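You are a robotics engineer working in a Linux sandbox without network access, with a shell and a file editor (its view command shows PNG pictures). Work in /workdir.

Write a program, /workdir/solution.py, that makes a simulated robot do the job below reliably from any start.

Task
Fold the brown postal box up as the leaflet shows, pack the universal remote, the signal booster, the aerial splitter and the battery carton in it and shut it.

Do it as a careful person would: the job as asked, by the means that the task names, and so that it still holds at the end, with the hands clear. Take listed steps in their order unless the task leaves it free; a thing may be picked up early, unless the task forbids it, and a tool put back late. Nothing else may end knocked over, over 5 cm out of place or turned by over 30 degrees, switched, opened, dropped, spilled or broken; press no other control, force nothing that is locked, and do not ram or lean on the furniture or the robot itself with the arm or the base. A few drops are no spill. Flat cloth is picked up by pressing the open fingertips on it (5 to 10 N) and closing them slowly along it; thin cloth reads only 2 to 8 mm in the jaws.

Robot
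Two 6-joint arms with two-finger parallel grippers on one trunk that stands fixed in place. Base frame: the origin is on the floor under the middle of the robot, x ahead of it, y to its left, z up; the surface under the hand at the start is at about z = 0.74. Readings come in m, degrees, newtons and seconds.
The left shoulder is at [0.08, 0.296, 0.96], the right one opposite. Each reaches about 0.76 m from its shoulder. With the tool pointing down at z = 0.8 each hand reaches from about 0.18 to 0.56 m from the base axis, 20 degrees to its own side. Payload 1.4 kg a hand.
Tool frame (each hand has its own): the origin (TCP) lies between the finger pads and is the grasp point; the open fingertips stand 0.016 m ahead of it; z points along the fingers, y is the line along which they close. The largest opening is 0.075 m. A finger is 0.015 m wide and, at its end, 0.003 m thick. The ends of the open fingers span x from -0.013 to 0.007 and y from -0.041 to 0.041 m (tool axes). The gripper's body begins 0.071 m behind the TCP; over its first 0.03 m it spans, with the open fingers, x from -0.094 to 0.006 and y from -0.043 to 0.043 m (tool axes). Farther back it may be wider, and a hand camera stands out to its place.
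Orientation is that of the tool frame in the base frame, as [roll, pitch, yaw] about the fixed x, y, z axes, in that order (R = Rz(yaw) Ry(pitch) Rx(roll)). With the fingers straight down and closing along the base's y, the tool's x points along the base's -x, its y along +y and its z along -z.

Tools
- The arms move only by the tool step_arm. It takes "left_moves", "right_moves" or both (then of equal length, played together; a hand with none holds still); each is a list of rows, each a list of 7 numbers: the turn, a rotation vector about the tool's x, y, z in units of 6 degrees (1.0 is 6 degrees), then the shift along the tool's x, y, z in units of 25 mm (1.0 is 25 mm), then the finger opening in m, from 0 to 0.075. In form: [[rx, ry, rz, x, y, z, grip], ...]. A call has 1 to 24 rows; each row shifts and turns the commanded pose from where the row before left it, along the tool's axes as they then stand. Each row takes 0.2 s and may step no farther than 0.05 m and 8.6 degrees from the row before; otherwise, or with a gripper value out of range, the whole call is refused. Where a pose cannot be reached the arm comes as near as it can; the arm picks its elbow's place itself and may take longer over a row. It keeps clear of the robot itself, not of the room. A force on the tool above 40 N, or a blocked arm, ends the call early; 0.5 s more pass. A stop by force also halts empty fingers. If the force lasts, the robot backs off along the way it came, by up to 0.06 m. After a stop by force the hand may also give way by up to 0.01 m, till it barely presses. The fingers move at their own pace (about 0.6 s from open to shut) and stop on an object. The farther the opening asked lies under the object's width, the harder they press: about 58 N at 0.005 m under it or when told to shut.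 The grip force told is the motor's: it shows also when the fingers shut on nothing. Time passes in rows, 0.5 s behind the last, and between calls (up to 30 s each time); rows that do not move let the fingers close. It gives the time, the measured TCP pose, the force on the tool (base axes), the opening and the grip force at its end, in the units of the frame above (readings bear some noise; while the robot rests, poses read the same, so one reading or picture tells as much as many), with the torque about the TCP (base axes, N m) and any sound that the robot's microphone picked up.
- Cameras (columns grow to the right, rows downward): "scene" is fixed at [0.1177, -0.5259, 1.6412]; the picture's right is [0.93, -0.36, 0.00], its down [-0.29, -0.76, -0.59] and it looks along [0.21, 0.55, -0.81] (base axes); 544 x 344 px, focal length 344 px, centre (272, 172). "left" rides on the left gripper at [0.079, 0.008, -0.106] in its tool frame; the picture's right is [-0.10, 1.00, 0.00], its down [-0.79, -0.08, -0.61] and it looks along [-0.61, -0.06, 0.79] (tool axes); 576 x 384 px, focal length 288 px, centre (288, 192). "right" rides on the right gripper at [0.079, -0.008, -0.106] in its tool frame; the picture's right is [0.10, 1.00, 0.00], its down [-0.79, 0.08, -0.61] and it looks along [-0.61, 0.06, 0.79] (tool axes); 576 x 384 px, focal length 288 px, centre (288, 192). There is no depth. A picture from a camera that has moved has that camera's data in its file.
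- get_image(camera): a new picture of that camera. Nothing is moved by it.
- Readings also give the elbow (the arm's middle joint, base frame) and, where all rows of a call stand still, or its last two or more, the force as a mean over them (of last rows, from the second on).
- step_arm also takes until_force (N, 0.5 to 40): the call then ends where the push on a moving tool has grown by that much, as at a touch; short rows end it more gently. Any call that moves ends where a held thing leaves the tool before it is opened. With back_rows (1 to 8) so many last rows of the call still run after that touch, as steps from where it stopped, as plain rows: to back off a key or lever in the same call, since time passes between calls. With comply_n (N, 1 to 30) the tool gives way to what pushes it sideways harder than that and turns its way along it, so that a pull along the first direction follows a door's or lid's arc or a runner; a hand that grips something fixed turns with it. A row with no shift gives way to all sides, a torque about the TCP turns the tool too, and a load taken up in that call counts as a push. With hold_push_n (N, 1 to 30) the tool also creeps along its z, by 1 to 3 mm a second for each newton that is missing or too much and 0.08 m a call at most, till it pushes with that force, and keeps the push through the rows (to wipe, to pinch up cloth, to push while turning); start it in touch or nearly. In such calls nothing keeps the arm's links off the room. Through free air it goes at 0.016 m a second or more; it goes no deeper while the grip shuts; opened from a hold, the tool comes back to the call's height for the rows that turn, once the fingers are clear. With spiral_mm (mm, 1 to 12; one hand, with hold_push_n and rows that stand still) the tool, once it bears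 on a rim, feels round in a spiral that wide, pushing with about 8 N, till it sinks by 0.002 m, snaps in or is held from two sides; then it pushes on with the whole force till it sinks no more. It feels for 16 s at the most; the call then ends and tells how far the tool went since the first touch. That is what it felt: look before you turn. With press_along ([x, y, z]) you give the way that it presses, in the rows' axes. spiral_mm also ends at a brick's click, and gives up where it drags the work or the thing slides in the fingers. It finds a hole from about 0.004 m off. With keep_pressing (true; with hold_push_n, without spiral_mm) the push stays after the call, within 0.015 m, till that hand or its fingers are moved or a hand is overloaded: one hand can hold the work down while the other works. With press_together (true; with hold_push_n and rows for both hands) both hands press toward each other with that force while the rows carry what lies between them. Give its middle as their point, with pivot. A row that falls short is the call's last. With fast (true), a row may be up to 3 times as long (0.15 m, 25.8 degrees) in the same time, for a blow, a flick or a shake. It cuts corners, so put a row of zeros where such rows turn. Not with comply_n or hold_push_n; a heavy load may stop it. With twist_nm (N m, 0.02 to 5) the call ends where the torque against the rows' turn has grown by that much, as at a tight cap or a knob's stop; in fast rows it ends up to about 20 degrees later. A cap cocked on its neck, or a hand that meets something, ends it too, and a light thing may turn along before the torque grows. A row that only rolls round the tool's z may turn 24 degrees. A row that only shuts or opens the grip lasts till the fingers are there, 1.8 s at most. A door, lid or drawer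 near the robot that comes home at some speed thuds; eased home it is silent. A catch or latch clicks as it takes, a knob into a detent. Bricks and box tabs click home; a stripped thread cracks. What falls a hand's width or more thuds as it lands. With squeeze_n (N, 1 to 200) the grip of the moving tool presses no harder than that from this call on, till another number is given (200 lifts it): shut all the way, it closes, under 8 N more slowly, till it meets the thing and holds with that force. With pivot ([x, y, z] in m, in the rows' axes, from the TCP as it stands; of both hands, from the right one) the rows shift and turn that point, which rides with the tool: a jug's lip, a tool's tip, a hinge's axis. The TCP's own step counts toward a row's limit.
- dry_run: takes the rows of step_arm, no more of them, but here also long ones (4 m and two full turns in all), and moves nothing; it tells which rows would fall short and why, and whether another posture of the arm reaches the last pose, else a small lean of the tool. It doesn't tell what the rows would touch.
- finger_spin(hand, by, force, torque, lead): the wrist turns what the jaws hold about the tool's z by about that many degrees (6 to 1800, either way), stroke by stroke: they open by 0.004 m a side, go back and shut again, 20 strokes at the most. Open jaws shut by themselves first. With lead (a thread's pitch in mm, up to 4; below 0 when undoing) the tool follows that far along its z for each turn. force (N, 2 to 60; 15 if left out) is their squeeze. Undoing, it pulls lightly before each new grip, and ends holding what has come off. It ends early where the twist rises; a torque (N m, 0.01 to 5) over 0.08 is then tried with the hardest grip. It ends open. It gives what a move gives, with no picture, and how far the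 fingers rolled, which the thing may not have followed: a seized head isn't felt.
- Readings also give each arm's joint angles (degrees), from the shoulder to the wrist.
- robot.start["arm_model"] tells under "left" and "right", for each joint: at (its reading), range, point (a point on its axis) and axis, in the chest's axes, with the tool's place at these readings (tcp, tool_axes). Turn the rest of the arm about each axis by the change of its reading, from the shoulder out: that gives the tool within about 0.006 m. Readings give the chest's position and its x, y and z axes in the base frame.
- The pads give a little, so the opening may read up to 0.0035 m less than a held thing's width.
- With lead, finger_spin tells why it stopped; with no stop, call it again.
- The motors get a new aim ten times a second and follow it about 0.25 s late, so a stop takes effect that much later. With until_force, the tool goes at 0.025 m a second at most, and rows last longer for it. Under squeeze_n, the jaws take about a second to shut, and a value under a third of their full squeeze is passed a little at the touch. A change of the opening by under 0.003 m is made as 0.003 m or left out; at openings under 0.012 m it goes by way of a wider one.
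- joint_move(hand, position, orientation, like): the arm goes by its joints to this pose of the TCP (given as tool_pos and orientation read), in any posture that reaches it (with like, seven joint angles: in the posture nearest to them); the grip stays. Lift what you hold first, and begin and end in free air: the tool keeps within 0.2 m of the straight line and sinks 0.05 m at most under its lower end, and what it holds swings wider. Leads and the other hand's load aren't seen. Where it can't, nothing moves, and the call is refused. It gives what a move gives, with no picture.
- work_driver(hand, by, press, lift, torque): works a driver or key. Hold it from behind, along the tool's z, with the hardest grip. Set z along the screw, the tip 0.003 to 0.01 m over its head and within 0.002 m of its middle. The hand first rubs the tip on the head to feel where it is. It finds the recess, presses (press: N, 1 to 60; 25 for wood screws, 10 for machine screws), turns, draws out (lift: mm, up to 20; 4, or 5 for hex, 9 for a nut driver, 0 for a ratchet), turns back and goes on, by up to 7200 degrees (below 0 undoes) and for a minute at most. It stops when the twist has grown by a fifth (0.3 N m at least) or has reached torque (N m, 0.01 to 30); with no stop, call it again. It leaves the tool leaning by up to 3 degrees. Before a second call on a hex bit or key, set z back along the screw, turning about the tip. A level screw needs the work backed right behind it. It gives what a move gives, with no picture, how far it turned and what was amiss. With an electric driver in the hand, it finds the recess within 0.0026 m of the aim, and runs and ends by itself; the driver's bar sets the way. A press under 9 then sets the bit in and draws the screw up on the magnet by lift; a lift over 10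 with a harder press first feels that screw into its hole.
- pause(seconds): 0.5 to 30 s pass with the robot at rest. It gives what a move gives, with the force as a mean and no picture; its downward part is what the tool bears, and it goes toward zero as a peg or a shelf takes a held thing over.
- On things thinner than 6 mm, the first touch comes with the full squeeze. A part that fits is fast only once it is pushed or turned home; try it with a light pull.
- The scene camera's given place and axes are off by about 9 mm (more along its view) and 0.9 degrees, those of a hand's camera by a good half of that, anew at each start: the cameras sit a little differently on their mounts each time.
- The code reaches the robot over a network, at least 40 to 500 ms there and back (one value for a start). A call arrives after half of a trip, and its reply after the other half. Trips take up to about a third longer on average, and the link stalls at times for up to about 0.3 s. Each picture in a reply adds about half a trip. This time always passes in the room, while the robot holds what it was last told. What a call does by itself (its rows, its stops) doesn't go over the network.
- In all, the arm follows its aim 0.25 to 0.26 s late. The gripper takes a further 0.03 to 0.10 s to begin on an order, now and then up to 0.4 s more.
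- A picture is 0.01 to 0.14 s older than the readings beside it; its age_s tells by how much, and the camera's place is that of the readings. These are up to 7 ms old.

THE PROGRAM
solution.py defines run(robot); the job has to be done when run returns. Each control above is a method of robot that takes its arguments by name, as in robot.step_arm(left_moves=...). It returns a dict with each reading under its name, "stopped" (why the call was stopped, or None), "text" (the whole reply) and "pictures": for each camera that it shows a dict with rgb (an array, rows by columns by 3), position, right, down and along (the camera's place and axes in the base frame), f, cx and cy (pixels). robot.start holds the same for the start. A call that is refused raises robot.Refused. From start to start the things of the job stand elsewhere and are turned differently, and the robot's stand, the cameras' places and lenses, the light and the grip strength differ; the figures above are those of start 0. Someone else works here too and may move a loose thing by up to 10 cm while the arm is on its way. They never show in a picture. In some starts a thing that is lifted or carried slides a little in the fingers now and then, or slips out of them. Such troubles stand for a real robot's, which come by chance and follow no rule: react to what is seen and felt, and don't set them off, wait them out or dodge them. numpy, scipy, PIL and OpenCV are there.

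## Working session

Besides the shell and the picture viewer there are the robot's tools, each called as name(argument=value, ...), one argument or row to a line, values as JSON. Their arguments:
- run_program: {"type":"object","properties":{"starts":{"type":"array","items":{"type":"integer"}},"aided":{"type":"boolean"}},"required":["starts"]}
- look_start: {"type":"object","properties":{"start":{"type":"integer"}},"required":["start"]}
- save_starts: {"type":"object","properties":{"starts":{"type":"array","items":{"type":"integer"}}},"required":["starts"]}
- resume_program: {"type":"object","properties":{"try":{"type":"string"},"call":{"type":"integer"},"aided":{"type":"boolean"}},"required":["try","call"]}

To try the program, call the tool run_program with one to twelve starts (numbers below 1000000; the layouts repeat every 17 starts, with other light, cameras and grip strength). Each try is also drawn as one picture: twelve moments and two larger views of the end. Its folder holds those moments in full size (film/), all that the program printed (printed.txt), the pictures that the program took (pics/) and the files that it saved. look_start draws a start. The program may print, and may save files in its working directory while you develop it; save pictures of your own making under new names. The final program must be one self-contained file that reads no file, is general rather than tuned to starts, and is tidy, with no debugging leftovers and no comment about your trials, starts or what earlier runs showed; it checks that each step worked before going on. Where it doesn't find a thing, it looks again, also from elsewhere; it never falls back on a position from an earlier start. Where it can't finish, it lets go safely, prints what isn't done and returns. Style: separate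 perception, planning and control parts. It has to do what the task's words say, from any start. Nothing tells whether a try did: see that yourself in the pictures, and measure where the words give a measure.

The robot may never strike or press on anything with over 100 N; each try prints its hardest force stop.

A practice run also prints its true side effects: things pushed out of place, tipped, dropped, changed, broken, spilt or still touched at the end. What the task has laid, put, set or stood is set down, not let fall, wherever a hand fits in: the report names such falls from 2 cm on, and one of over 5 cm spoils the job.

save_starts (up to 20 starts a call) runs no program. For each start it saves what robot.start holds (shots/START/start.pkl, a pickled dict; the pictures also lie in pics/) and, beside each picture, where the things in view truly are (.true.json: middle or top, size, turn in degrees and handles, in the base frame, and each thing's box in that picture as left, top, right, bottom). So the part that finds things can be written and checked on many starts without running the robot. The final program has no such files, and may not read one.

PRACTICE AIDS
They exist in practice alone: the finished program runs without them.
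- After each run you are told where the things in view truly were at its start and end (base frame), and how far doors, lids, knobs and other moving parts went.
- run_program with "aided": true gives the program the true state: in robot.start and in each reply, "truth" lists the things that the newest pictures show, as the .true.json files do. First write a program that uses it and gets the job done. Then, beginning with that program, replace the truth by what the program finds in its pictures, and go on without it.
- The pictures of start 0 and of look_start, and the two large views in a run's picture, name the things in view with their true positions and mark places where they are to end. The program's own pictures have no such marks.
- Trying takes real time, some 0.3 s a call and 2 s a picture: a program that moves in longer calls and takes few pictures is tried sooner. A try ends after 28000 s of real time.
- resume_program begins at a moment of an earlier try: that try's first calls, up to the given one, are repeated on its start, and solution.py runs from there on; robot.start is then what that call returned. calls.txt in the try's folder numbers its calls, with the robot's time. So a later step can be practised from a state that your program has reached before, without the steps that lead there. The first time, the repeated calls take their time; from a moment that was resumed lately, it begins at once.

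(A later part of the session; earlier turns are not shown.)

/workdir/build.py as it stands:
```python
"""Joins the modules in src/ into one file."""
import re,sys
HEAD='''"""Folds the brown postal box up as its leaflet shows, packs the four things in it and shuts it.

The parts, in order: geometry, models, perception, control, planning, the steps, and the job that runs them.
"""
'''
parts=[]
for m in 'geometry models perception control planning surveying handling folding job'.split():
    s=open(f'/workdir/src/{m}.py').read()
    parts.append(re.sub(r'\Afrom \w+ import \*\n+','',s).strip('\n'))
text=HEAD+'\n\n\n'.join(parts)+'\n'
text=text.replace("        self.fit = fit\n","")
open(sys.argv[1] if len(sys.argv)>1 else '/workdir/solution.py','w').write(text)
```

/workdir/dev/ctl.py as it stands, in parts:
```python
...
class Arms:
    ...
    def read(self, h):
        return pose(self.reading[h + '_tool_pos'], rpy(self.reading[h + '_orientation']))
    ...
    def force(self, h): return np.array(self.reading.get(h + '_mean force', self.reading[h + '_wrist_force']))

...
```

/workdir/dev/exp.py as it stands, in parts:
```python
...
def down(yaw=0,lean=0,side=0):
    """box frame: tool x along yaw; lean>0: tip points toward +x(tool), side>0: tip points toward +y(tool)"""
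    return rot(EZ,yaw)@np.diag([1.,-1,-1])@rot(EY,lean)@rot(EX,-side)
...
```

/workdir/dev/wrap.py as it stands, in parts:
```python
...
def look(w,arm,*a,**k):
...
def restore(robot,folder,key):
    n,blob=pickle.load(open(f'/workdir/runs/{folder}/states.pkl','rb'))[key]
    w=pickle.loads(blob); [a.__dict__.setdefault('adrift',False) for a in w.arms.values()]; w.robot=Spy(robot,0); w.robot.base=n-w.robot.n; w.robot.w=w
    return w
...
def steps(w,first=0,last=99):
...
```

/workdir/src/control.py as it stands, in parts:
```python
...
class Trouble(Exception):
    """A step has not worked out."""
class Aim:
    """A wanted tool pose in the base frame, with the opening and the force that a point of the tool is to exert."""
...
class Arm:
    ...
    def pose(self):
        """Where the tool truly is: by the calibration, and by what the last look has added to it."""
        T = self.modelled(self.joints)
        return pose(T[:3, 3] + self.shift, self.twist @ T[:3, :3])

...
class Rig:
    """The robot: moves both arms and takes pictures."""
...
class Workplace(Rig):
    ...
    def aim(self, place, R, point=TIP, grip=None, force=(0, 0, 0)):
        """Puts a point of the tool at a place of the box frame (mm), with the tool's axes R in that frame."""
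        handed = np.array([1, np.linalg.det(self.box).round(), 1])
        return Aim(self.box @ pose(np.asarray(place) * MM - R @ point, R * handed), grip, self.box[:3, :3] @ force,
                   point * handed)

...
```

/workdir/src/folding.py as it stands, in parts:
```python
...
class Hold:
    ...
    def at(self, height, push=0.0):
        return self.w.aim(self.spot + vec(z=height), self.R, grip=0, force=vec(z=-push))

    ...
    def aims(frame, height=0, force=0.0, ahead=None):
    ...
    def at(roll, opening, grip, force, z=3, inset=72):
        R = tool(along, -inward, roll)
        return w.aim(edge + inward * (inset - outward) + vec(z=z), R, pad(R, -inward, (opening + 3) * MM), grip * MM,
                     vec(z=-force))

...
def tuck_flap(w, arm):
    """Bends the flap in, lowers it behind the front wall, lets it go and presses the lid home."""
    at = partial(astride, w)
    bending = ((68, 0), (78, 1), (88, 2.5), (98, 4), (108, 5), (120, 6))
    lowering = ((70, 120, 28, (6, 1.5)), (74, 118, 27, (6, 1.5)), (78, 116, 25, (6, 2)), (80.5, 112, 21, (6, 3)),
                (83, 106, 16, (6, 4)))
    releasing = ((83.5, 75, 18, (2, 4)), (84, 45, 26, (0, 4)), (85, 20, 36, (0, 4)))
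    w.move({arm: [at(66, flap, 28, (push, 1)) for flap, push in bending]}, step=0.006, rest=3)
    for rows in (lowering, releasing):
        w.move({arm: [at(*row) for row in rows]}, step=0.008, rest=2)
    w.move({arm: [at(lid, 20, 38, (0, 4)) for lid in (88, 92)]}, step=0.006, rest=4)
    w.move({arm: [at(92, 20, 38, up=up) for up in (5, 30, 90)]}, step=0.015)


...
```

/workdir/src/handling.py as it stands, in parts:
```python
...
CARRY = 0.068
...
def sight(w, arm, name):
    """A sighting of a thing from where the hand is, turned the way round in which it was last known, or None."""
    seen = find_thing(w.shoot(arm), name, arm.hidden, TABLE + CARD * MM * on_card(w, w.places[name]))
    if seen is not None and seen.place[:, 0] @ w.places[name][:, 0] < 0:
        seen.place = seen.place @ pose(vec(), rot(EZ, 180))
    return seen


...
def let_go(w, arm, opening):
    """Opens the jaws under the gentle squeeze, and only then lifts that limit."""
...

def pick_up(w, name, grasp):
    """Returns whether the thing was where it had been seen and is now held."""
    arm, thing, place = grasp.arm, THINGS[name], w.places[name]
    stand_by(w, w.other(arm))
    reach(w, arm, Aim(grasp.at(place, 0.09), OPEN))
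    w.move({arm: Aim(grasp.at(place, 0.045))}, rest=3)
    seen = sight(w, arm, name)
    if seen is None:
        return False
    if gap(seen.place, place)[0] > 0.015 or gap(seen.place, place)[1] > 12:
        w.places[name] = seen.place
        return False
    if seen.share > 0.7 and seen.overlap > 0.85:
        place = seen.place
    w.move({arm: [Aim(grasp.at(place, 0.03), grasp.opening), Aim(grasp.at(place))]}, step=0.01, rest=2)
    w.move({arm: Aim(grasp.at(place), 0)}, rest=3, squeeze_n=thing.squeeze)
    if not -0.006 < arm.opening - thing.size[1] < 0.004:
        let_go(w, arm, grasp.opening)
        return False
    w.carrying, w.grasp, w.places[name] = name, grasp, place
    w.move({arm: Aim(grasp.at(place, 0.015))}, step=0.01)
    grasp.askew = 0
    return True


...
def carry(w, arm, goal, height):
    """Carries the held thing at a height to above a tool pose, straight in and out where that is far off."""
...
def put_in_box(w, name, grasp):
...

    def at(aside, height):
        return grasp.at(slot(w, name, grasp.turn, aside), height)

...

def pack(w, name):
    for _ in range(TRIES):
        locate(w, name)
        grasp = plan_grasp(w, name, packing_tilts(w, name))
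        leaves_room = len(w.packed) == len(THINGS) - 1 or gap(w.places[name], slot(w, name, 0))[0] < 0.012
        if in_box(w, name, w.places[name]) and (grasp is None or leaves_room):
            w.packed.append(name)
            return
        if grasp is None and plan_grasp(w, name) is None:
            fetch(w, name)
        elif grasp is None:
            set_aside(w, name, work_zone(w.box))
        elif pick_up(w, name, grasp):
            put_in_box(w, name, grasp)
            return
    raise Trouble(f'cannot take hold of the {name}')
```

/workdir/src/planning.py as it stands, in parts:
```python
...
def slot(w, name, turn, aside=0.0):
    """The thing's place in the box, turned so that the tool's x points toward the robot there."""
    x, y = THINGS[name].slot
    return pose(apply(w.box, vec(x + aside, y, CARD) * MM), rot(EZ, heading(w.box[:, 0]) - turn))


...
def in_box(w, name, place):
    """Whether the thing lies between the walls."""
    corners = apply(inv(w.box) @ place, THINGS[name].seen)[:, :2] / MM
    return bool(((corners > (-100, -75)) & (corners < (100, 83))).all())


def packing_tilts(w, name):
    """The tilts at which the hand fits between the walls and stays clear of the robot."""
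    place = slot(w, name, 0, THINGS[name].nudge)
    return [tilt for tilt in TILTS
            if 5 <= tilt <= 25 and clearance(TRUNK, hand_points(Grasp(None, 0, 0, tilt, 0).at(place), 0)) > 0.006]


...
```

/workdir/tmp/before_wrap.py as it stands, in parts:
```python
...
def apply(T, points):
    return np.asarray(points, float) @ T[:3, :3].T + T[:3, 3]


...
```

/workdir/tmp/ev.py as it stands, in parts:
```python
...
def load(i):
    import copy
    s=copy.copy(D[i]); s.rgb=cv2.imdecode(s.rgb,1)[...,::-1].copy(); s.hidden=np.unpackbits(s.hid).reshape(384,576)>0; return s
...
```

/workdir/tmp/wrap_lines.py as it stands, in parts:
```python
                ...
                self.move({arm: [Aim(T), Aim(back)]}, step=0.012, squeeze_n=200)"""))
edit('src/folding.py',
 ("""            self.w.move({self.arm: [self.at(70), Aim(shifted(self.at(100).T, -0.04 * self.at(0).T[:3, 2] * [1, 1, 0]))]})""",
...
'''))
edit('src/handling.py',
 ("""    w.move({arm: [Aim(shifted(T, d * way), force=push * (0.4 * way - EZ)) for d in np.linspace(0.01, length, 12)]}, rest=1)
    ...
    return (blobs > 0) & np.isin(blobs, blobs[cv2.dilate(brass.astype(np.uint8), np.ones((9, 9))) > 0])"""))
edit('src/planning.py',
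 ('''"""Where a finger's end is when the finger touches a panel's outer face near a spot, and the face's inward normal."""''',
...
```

```bash
cd /workdir && python - <<'E'
p='src/handling.py'; s=open(p).read()
def rep(a,b):
    global s
    assert s.count(a)==1,a
    s=s.replace(a,b)
rep('''def pick_up(w, name, grasp):
    """Returns whether the thing was where it had been seen and is now held."""
    arm, thing, place = grasp.arm, THINGS[name], w.places[name]
''','''def take_hold(w, name, grasp, place, height):
    """Lowers the hand around the thing from that height and shuts it. Returns whether the thing is held."""
    arm, thing = grasp.arm, THINGS[name]
    w.move({arm: [Aim(grasp.at(place, height), grasp.opening), Aim(grasp.at(place))]}, step=0.01, rest=2)
    w.move({arm: Aim(grasp.at(place), 0)}, rest=3, squeeze_n=thing.squeeze)
    if not -0.006 < arm.opening - thing.size[1] < 0.004:
        let_go(w, arm, grasp.opening)
        return False
    w.carrying, w.grasp, w.places[name] = name, grasp, place
    return True


def pick_up(w, name, grasp):
    """Returns whether the thing was where it had been seen and is now held."""
    arm, place = grasp.arm, w.places[name]
''')
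rep('''    w.move({arm: [Aim(grasp.at(place, 0.03), grasp.opening), Aim(grasp.at(place))]}, step=0.01, rest=2)
    w.move({arm: Aim(grasp.at(place), 0)}, rest=3, squeeze_n=thing.squeeze)
    if not -0.006 < arm.opening - thing.size[1] < 0.004:
        let_go(w, arm, grasp.opening)
        return False
    w.carrying, w.grasp, w.places[name] = name, grasp, place
    w.move({arm: Aim(grasp.at(place, 0.015))}''','''    if not take_hold(w, name, grasp, place, 0.03):
        return False
    w.move({arm: Aim(grasp.at(place, 0.015))}''')
a=s.index('    def at(aside, height):'); b=s.index('def pack(')
s=s[:a]+'''    def at(aside, height, grip=None):
        return Aim(grasp.at(slot(w, name, grasp.turn, aside), height), grip)

    def lay_down(*way):
        w.move({arm: [*way, at(-thing.nudge / 2, 0.002), at(0, -0.001)]}, step=0.01, rest=2)
        let_go(w, arm, thing.size[1] + 0.005)
        w.places[name] = slot(w, name, grasp.turn)
        w.move({arm: [at(0, 0.03), at(0, 0.06)]}, step=0.012)
        w.move({arm: at(0, 0.1, OPEN)}, rest=2)
        seen = sight(w, arm, name)
        if seen is None or not in_box(w, name, seen.place):
            raise Trouble(f'the {name} is not seen to lie in the box')
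        w.places[name] = seen.place

    carry(w, arm, at(thing.nudge, 0).T, CARRY)
    w.look(arm)
    lay_down(at(thing.nudge, CARRY), at(thing.nudge, 0.004))
    grasp.opening = thing.size[1] + 0.01
    if under_wing(w, name) and take_hold(w, name, grasp, w.places[name], CARRY):
        lay_down()
    w.packed.append(name)


'''+s[b:]
open(p,'w').write(s)

p='src/planning.py'; s=open(p).read()
rep('''def packing_tilts(''','''def under_wing(w, name):
    """Whether a packed thing reaches to where a wing of the lid comes down."""
    return abs(apply(inv(w.box), w.places[name][:3, 3])[0]) + THINGS[name].size[0] / 2 > 94.5 * MM


def packing_tilts(''')
open(p,'w').write(s)

p='src/folding.py'; s=open(p).read()
rep('''    w.move({arm: [at(lid, 20, 38, (0, 4)) for lid in (88, 92)]}, step=0.006, rest=4)
    w.move({arm: [at(92, 20, 38, up=up) for up in (5, 30, 90)]}, step=0.015)
''','''    for push in (4, 7, 10):
        w.move({arm: [at(88, 20, 38, (0, 4)), at(92, 20, 38, (0, push))]}, step=0.006, rest=4)
        if arm.pose()[2, 3] < at(92, 20, 38).T[2, 3] + 0.005:
            break
        w.move({arm: at(82, 20, 38)}, step=0.006, rest=2)
    w.move({arm: [at(92, 20, 38, up=up) for up in (5, 30, 90)]}, step=0.015)
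''')
open(p,'w').write(s)
E
grep -E "^== .* 1[3-5] " runs/104_start77/log.txt runs/104_start70/log.txt | cut -c1-60
cat > solution.py <<'E'
import sys; sys.path.insert(0,'/workdir/dev')
from wrap import *
_move=Rig.move
def move(w,plans,*a,**k):
    _move(w,plans,*a,**k)
    if traceback.extract_stack()[-2].name=='tuck_flap':
        (arm,aims),=plans.items(); aim=aims[-1] if isinstance(aims,list) else aims
        print('above aim %.1f Fz %.0f'%((arm.pose()[2,3]-aim.T[2,3])*1000,arm.force[2]),end=' | ')
Rig.move=move
def run(robot):
    w=restore(robot,'104_start77',16); W[0]=w; job.ATTEMPTS=2
    steps(w,16,16)
E
python -c "
import pickle
for r in ('104_start77','104_start70'): print({k:v[0] for k,v in pickle.load(open(f'runs/{r}/states.pkl','rb')).items() if k>12})"
```

```text
runs/104_start77/log.txt:== [380] t620 13 packing the batter
runs/104_start77/log.txt:== [399] t649 14 packing the signal
runs/104_start77/log.txt:== [416] t678 15 packing the aerial
runs/104_start70/log.txt:== [379] t629 13 packing the batter
runs/104_start70/log.txt:== [398] t662 14 packing the signal
runs/104_start70/log.txt:== [430] t726 15 packing the aerial
{13: 363, 14: 380, 15: 399, 16: 416, 17: 490}
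{13: 362, 14: 379, 15: 398, 16: 430, 17: 501}
```

resume_program(
  try="104_start77",
  call=416,
  aided=true,
)

```text
start 77: the program ran to its end; ended at 760 s after 40 calls; force stops 0; side effects: none; picture: runs/105_start77/film.png
truly, at the start (base frame, m): brown postal box middle [0.499, 0.039, 0.741], turned 167.0 degrees; universal remote middle [0.713, 0.33, 0.749], turned 151.0 degrees; brown postal box inside top [0.499, 0.038, 0.743], turned 167.0 degrees; signal booster middle [0.583, -0.364, 0.751], turned 38.0 degrees; aerial splitter middle [0.352, -0.393, 0.748], turned 171.0 degrees; battery carton middle [0.468, 0.328, 0.748], turned -60.0 degrees; brown postal box right lid wing middle [0.337, -0.138, 0.741], turned to 0.0 degrees (shut 90.0, open 0.0); brown postal box lid middle [0.451, -0.162, 0.741], turned to 0.0 degrees (shut 90.0, open 0.0); brown postal box lid flap middle [0.428, -0.256, 0.741], turned to 0.0 degrees (shut 90.0, open 0.0); brown postal box right back ear middle [0.352, -0.034, 0.741], turned to 0.0 degrees (shut 90.0, open 0.0); brown postal box back wall middle [0.474, -0.064, 0.741], turned to -0.0 degrees (shut 90.0, open 0.0); brown postal box left lid wing middle [0.563, -0.192, 0.741], turned to 0.0 degrees (shut 90.0, open 0.0); brown postal box right side middle [0.376, 0.069, 0.741], turned to 0.0 degrees (shut 90.0, open 0.0); brown postal box left back ear middle [0.597, -0.093, 0.741], turned to 0.0 degrees (shut 90.0, open 0.0); brown postal box left side middle [0.622, 0.01, 0.741], turned to 0.0 degrees (shut 90.0, open 0.0); brown postal box right front ear middle [0.401, 0.173, 0.741], turned to -0.0 degrees (shut 90.0, open 0.0)
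truly, at the end (base frame, m): brown postal box middle [0.378, 0.053, 0.741], turned -180.0 degrees; universal remote middle [0.377, 0.083, 0.752], turned 91.0 degrees; brown postal box inside top [0.378, 0.051, 0.743], turned -180.0 degrees; signal booster middle [0.431, 0.019, 0.754], turned 91.0 degrees; aerial splitter middle [0.316, 0.028, 0.751], turned -90.0 degrees; battery carton middle [0.358, 0.024, 0.751], turned 0.0 degrees; brown postal box wall top middle [0.377, 0.132, 0.79], turned to 90.9 degrees (shut 90.0, open 0.0); brown postal box front wall middle [0.377, 0.135, 0.766], turned to 89.4 degrees (shut 90.0, open 0.0); brown postal box lid flap middle [0.377, 0.123, 0.764], turned to 85.0 degrees (shut 90.0, open 0.0); brown postal box right side middle [0.276, 0.052, 0.766], turned to 90.2 degrees (shut 90.0, open 0.0); brown postal box right lid wing middle [0.281, 0.048, 0.768], turned to 91.1 degrees (shut 90.0, open 0.0); brown postal box lid middle [0.378, 0.046, 0.787], turned to 94.7 degrees (shut 90.0, open 0.0); brown postal box back wall middle [0.378, -0.03, 0.766], turned to 87.6 degrees (shut 90.0, open 0.0); brown postal box left side middle [0.479, 0.054, 0.766], turned to 89.8 degrees (shut 90.0, open 0.0)
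truly, parts that move: brown postal box right lid wing turns from 90 (shut) to 0 (open) degrees: 0 at the start, 0 to 167 on the way, 91.1 at the end; brown postal box lid turns from 90 (shut) to 0 (open) degrees: 0 at the start, 0 to 94.7 on the way, 94.7 at the end; brown postal box lid flap turns from 90 (shut) to 0 (open) degrees: 0 at the start, 0 to 124.5 on the way, 85 at the end; brown postal box right back ear turns from 90 (shut) to 0 (open) degrees: 0 at the start, -69.7 to 164.2 on the way, 89.5 at the end; brown postal box back wall turns from 90 (shut) to 0 (open) degrees: -0 at the start, -0.1 to 90.5 on the way, 87.6 at the end; brown postal box left lid wing turns from 90 (shut) to 0 (open) degrees: 0 at the start, 0 to 172 on the way, 87.9 at the end; brown postal box right side turns from 90 (shut) to 0 (open) degrees: 0 at the start, 0 to 158.2 on the way, 90.2 at the end; brown postal box left back ear turns from 90 (shut) to 0 (open) degrees: 0 at the start, -71.5 to 167 on the way, 89.4 at the end
above aim 3.9 Fz 3 | above aim 0.0 Fz 1 | above aim 1.2 Fz 3 | above aim 7.9 Fz 18 | above aim -0.7 Fz -1 | above aim -2.8 Fz 2 | above aim -3.1 Fz -2 | OK 16 [] side+=90 bear+=90 fear+=90 rim=91 inner=88 front=89 back=88 bear-=89 side-=90 fear-=90 flap=85 wing+=91 lid=95 wing-=88
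```

```bash
cd /workdir && sed -i 's/for push in (4, 7, 10):/for push in (4, 4, 8):/' src/folding.py && grep -n "for push in" src/folding.py && python - <<'E'
s=open('/workdir/solution.py').read()
s=s[:s.index('def run(')]+'''def run(robot):
    w=restore(robot,'104_start77',14); W[0]=w; job.ATTEMPTS=2
    steps(w,14,16)
'''
open('/workdir/solution.py','w').write(s)
E
```

```text
549:    for push in (4, 4, 8):
```

resume_program(
  try="104_start77",
  call=380,
  aided=true,
)

```text
start 77: the program ran to its end; ended at 770 s after 82 calls; force stops 0; side effects: none; picture: runs/106_start77/film.png
truly, at the start (base frame, m): brown postal box middle [0.499, 0.039, 0.741], turned 167.0 degrees; universal remote middle [0.713, 0.33, 0.749], turned 151.0 degrees; brown postal box inside top [0.499, 0.038, 0.743], turned 167.0 degrees; signal booster middle [0.583, -0.364, 0.751], turned 38.0 degrees; aerial splitter middle [0.352, -0.393, 0.748], turned 171.0 degrees; battery carton middle [0.468, 0.328, 0.748], turned -60.0 degrees; brown postal box right lid wing middle [0.337, -0.138, 0.741], turned to 0.0 degrees (shut 90.0, open 0.0); brown postal box lid middle [0.451, -0.162, 0.741], turned to 0.0 degrees (shut 90.0, open 0.0); brown postal box lid flap middle [0.428, -0.256, 0.741], turned to 0.0 degrees (shut 90.0, open 0.0); brown postal box right back ear middle [0.352, -0.034, 0.741], turned to 0.0 degrees (shut 90.0, open 0.0); brown postal box back wall middle [0.474, -0.064, 0.741], turned to -0.0 degrees (shut 90.0, open 0.0); brown postal box left lid wing middle [0.563, -0.192, 0.741], turned to 0.0 degrees (shut 90.0, open 0.0); brown postal box right side middle [0.376, 0.069, 0.741], turned to 0.0 degrees (shut 90.0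, open 0.0); brown postal box left back ear middle [0.597, -0.093, 0.741], turned to 0.0 degrees (shut 90.0, open 0.0); brown postal box left side middle [0.622, 0.01, 0.741], turned to 0.0 degrees (shut 90.0, open 0.0); brown postal box right front ear middle [0.401, 0.173, 0.741], turned to -0.0 degrees (shut 90.0, open 0.0)
truly, at the end (base frame, m): brown postal box middle [0.38, 0.036, 0.741], turned -179.0 degrees; universal remote middle [0.379, 0.067, 0.752], turned 91.0 degrees; brown postal box inside top [0.38, 0.034, 0.743], turned -179.0 degrees; aerial splitter middle [0.32, 0.01, 0.751], turned -90.0 degrees; battery carton middle [0.36, 0.008, 0.751], turned 0.0 degrees; brown postal box wall top middle [0.378, 0.114, 0.79], turned to 91.1 degrees (shut 90.0, open 0.0); brown postal box front wall middle [0.378, 0.118, 0.766], turned to 89.4 degrees (shut 90.0, open 0.0); brown postal box lid flap middle [0.379, 0.106, 0.767], turned to 86.0 degrees (shut 90.0, open 0.0); brown postal box right side middle [0.278, 0.034, 0.766], turned to 90.2 degrees (shut 90.0, open 0.0); brown postal box right lid wing middle [0.283, 0.03, 0.77], turned to 90.6 degrees (shut 90.0, open 0.0); brown postal box back wall middle [0.381, -0.047, 0.766], turned to 87.5 degrees (shut 90.0, open 0.0); brown postal box lid middle [0.38, 0.029, 0.789], turned to 93.7 degrees (shut 90.0, open 0.0); brown postal box left side middle [0.481, 0.037, 0.766], turned to 89.9 degrees (shut 90.0, open 0.0)
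truly, parts that move: brown postal box right lid wing turns from 90 (shut) to 0 (open) degrees: 0 at the start, 0 to 167 on the way, 90.6 at the end; brown postal box lid turns from 90 (shut) to 0 (open) degrees: 0 at the start, 0 to 93.7 on the way, 93.7 at the end; brown postal box lid flap turns from 90 (shut) to 0 (open) degrees: 0 at the start, 0 to 124.5 on the way, 86 at the end; brown postal box right back ear turns from 90 (shut) to 0 (open) degrees: 0 at the start, -69.7 to 164.2 on the way, 89.5 at the end; brown postal box back wall turns from 90 (shut) to 0 (open) degrees: -0 at the start, -0.1 to 90.5 on the way, 87.5 at the end; brown postal box left lid wing turns from 90 (shut) to 0 (open) degrees: 0 at the start, 0 to 172 on the way, 95.8 at the end; brown postal box right side turns from 90 (shut) to 0 (open) degrees: 0 at the start, 0 to 158.2 on the way, 90.2 at the end; brown postal box left back ear turns from 90 (shut) to 0 (open) degrees: 0 at the start, -71.5 to 167 on the way, 89.4 at the end
above aim 4.1 Fz 3 | above aim 0.2 Fz -0 | above aim 0.1 Fz 2 | above aim -0.7 Fz 2 | above aim -3.4 Fz -2 | OK 16 [] bear+=90 side+=90 rim=91 inner=88 bear-=89 back=88 front=89 fear+=90 side-=90 fear-=90 flap=86 wing+=91 lid=94 wing-=96
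```

```bash
cd /workdir && r=$(ls runs | tail -1); n=$(grep -n "^== .* 14 " runs/$r/log.txt | cut -d: -f1); sed -n "12,${n}p" runs/$r/log.txt | sed -e 's/| true.*//' -e 's/box(.*mote/mote/' | cut -c1-150; grep "^== .* 1[56] " runs/$r/log.txt | sed 's/box(.*mote/mote/'
```

```text
  [392] t640 put_in_box/carry 20  r p[428.    4.2  89.6] F[-4. -4. -1.] o45.6 G23   
  [393] LOOK r sup 111 ag 0 shift [ 0.2 -0.1 -0.1] dbox [0.6 0.1] boxerr [-0.   0.8] 0.0 
  [394] t644 put_in_box/lay_down 12  r p[420.    0.7  25.4] F[-4. -6.  7.] o45.6 G23   
  [395] t646 lay_down/let_go 4  r p[421.1   0.3  26.9] F[-1. -1.  1.] o50.6   
  [396] t647 lay_down/let_go 1  r p[421.1   0.3  26.9] F[-0.  0. -0.] o50.6   
  [397] t649 put_in_box/lay_down 6  r p[421.7   3.6  77.9] F[ 1.  0. -2.] o50.6   
  [398] t650 put_in_box/lay_down 4  r p[420.6   3.6 118.7] F[ 0. -1. -2.] o74.9   
  [399] SIGHT r signal booster q62.9 ov0.92 sh1.00 moved [ 7.8 -1.6] err [-1.6  2.5]
  [400] t653 put_in_box/take_hold 13  r p[427.6   1.4  24.1] F[-1.  0.  1.] o55.7   
  [401] t655 put_in_box/take_hold 4  r p[427.1   1.7  23.7] F[0. 2. 4.] o45.6 G23   
  [402] t657 put_in_box/lay_down 5  r p[422.9   3.   23.4] F[-4. -4.  2.] o45.6 G23   
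  [403] t658 lay_down/let_go 4  r p[422.3   3.1  22.5] F[-4. -4.  1.] o50.6   
  [404] t659 lay_down/let_go 1  r p[422.4   3.1  22.5] F[-4. -5.  1.] o50.6   
  [405] t661 put_in_box/lay_down 6  r p[422.6   2.8  79.2] F[ 1.  0. -1.] o50.6   
  [406] t662 put_in_box/lay_down 4  r p[419.9   1.8 119.3] F[ 2.  0. -2.] o75.0   
  [407] SIGHT r signal booster q57.1 ov0.90 sh1.00 moved [6.9 1.8] err [1.5 2.8]
== [407] t662 14 packing the signal booster: mote[  0.4 -32.   12. ]/0 rton[19.5 27.7 11. ]/-1 ster[-48.5  30.9  14. ]/0
== [424] t692 15 packing the aerial splitter: mote[  0.4 -32.   12. ]/0 rton[19.5 27.7 11. ]/-1 ster[-48.5  30.9  14. ]/0 tter[60.4 23.9 11. ]/-1
== [462] t770 16 shutting the lid: mote[  0.5 -31.   12. ]/0 rton[20.5 27.6 11. ]/-1 ster[-47.5  30.8  14. ]/0 tter[60.4 24.9 11. ]/-1
```

```bash
cd /workdir && python - <<'E'
p='src/handling.py'; s=open(p).read()
assert s.count('        lay_down()\n')==1
open(p,'w').write(s.replace('        lay_down()\n','        lay_down(at(-thing.nudge, 0.002))\n'))
E
awk 'length>120 {print FILENAME": "FNR}' src/*.py; python build.py && wc -l solution.py && python -c "import solution; print(solution.run)" && grep -n -E "open\(|pickle|truth|sys\.|/workdir" solution.py; cp solution.py backup/solution_107.py; rm -rf backup/src_107; cp -r src backup/src_107; head -30 solution.py
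```

```text
2221 solution.py
<function run at 0x7fa46c6dcc20>
"""Folds the brown postal box up as its leaflet shows, packs the four things in it and shuts it.

The parts, in order: geometry, models, perception, control, planning, the steps, and the job that runs them.
"""
import re
from functools import cached_property, partial
from itertools import product

import cv2
import numpy as np
from scipy import ndimage
from scipy.spatial.transform import Rotation

# ======================================================================================================================
# Geometry
# ======================================================================================================================

MM = 0.001
EX, EY, EZ = np.eye(3)


def vec(x=0.0, y=0.0, z=0.0):
    return np.array([x, y, z], float)


def unit(v):
    return np.asarray(v, float) / np.linalg.norm(v)


def cos_sin(degrees):
```

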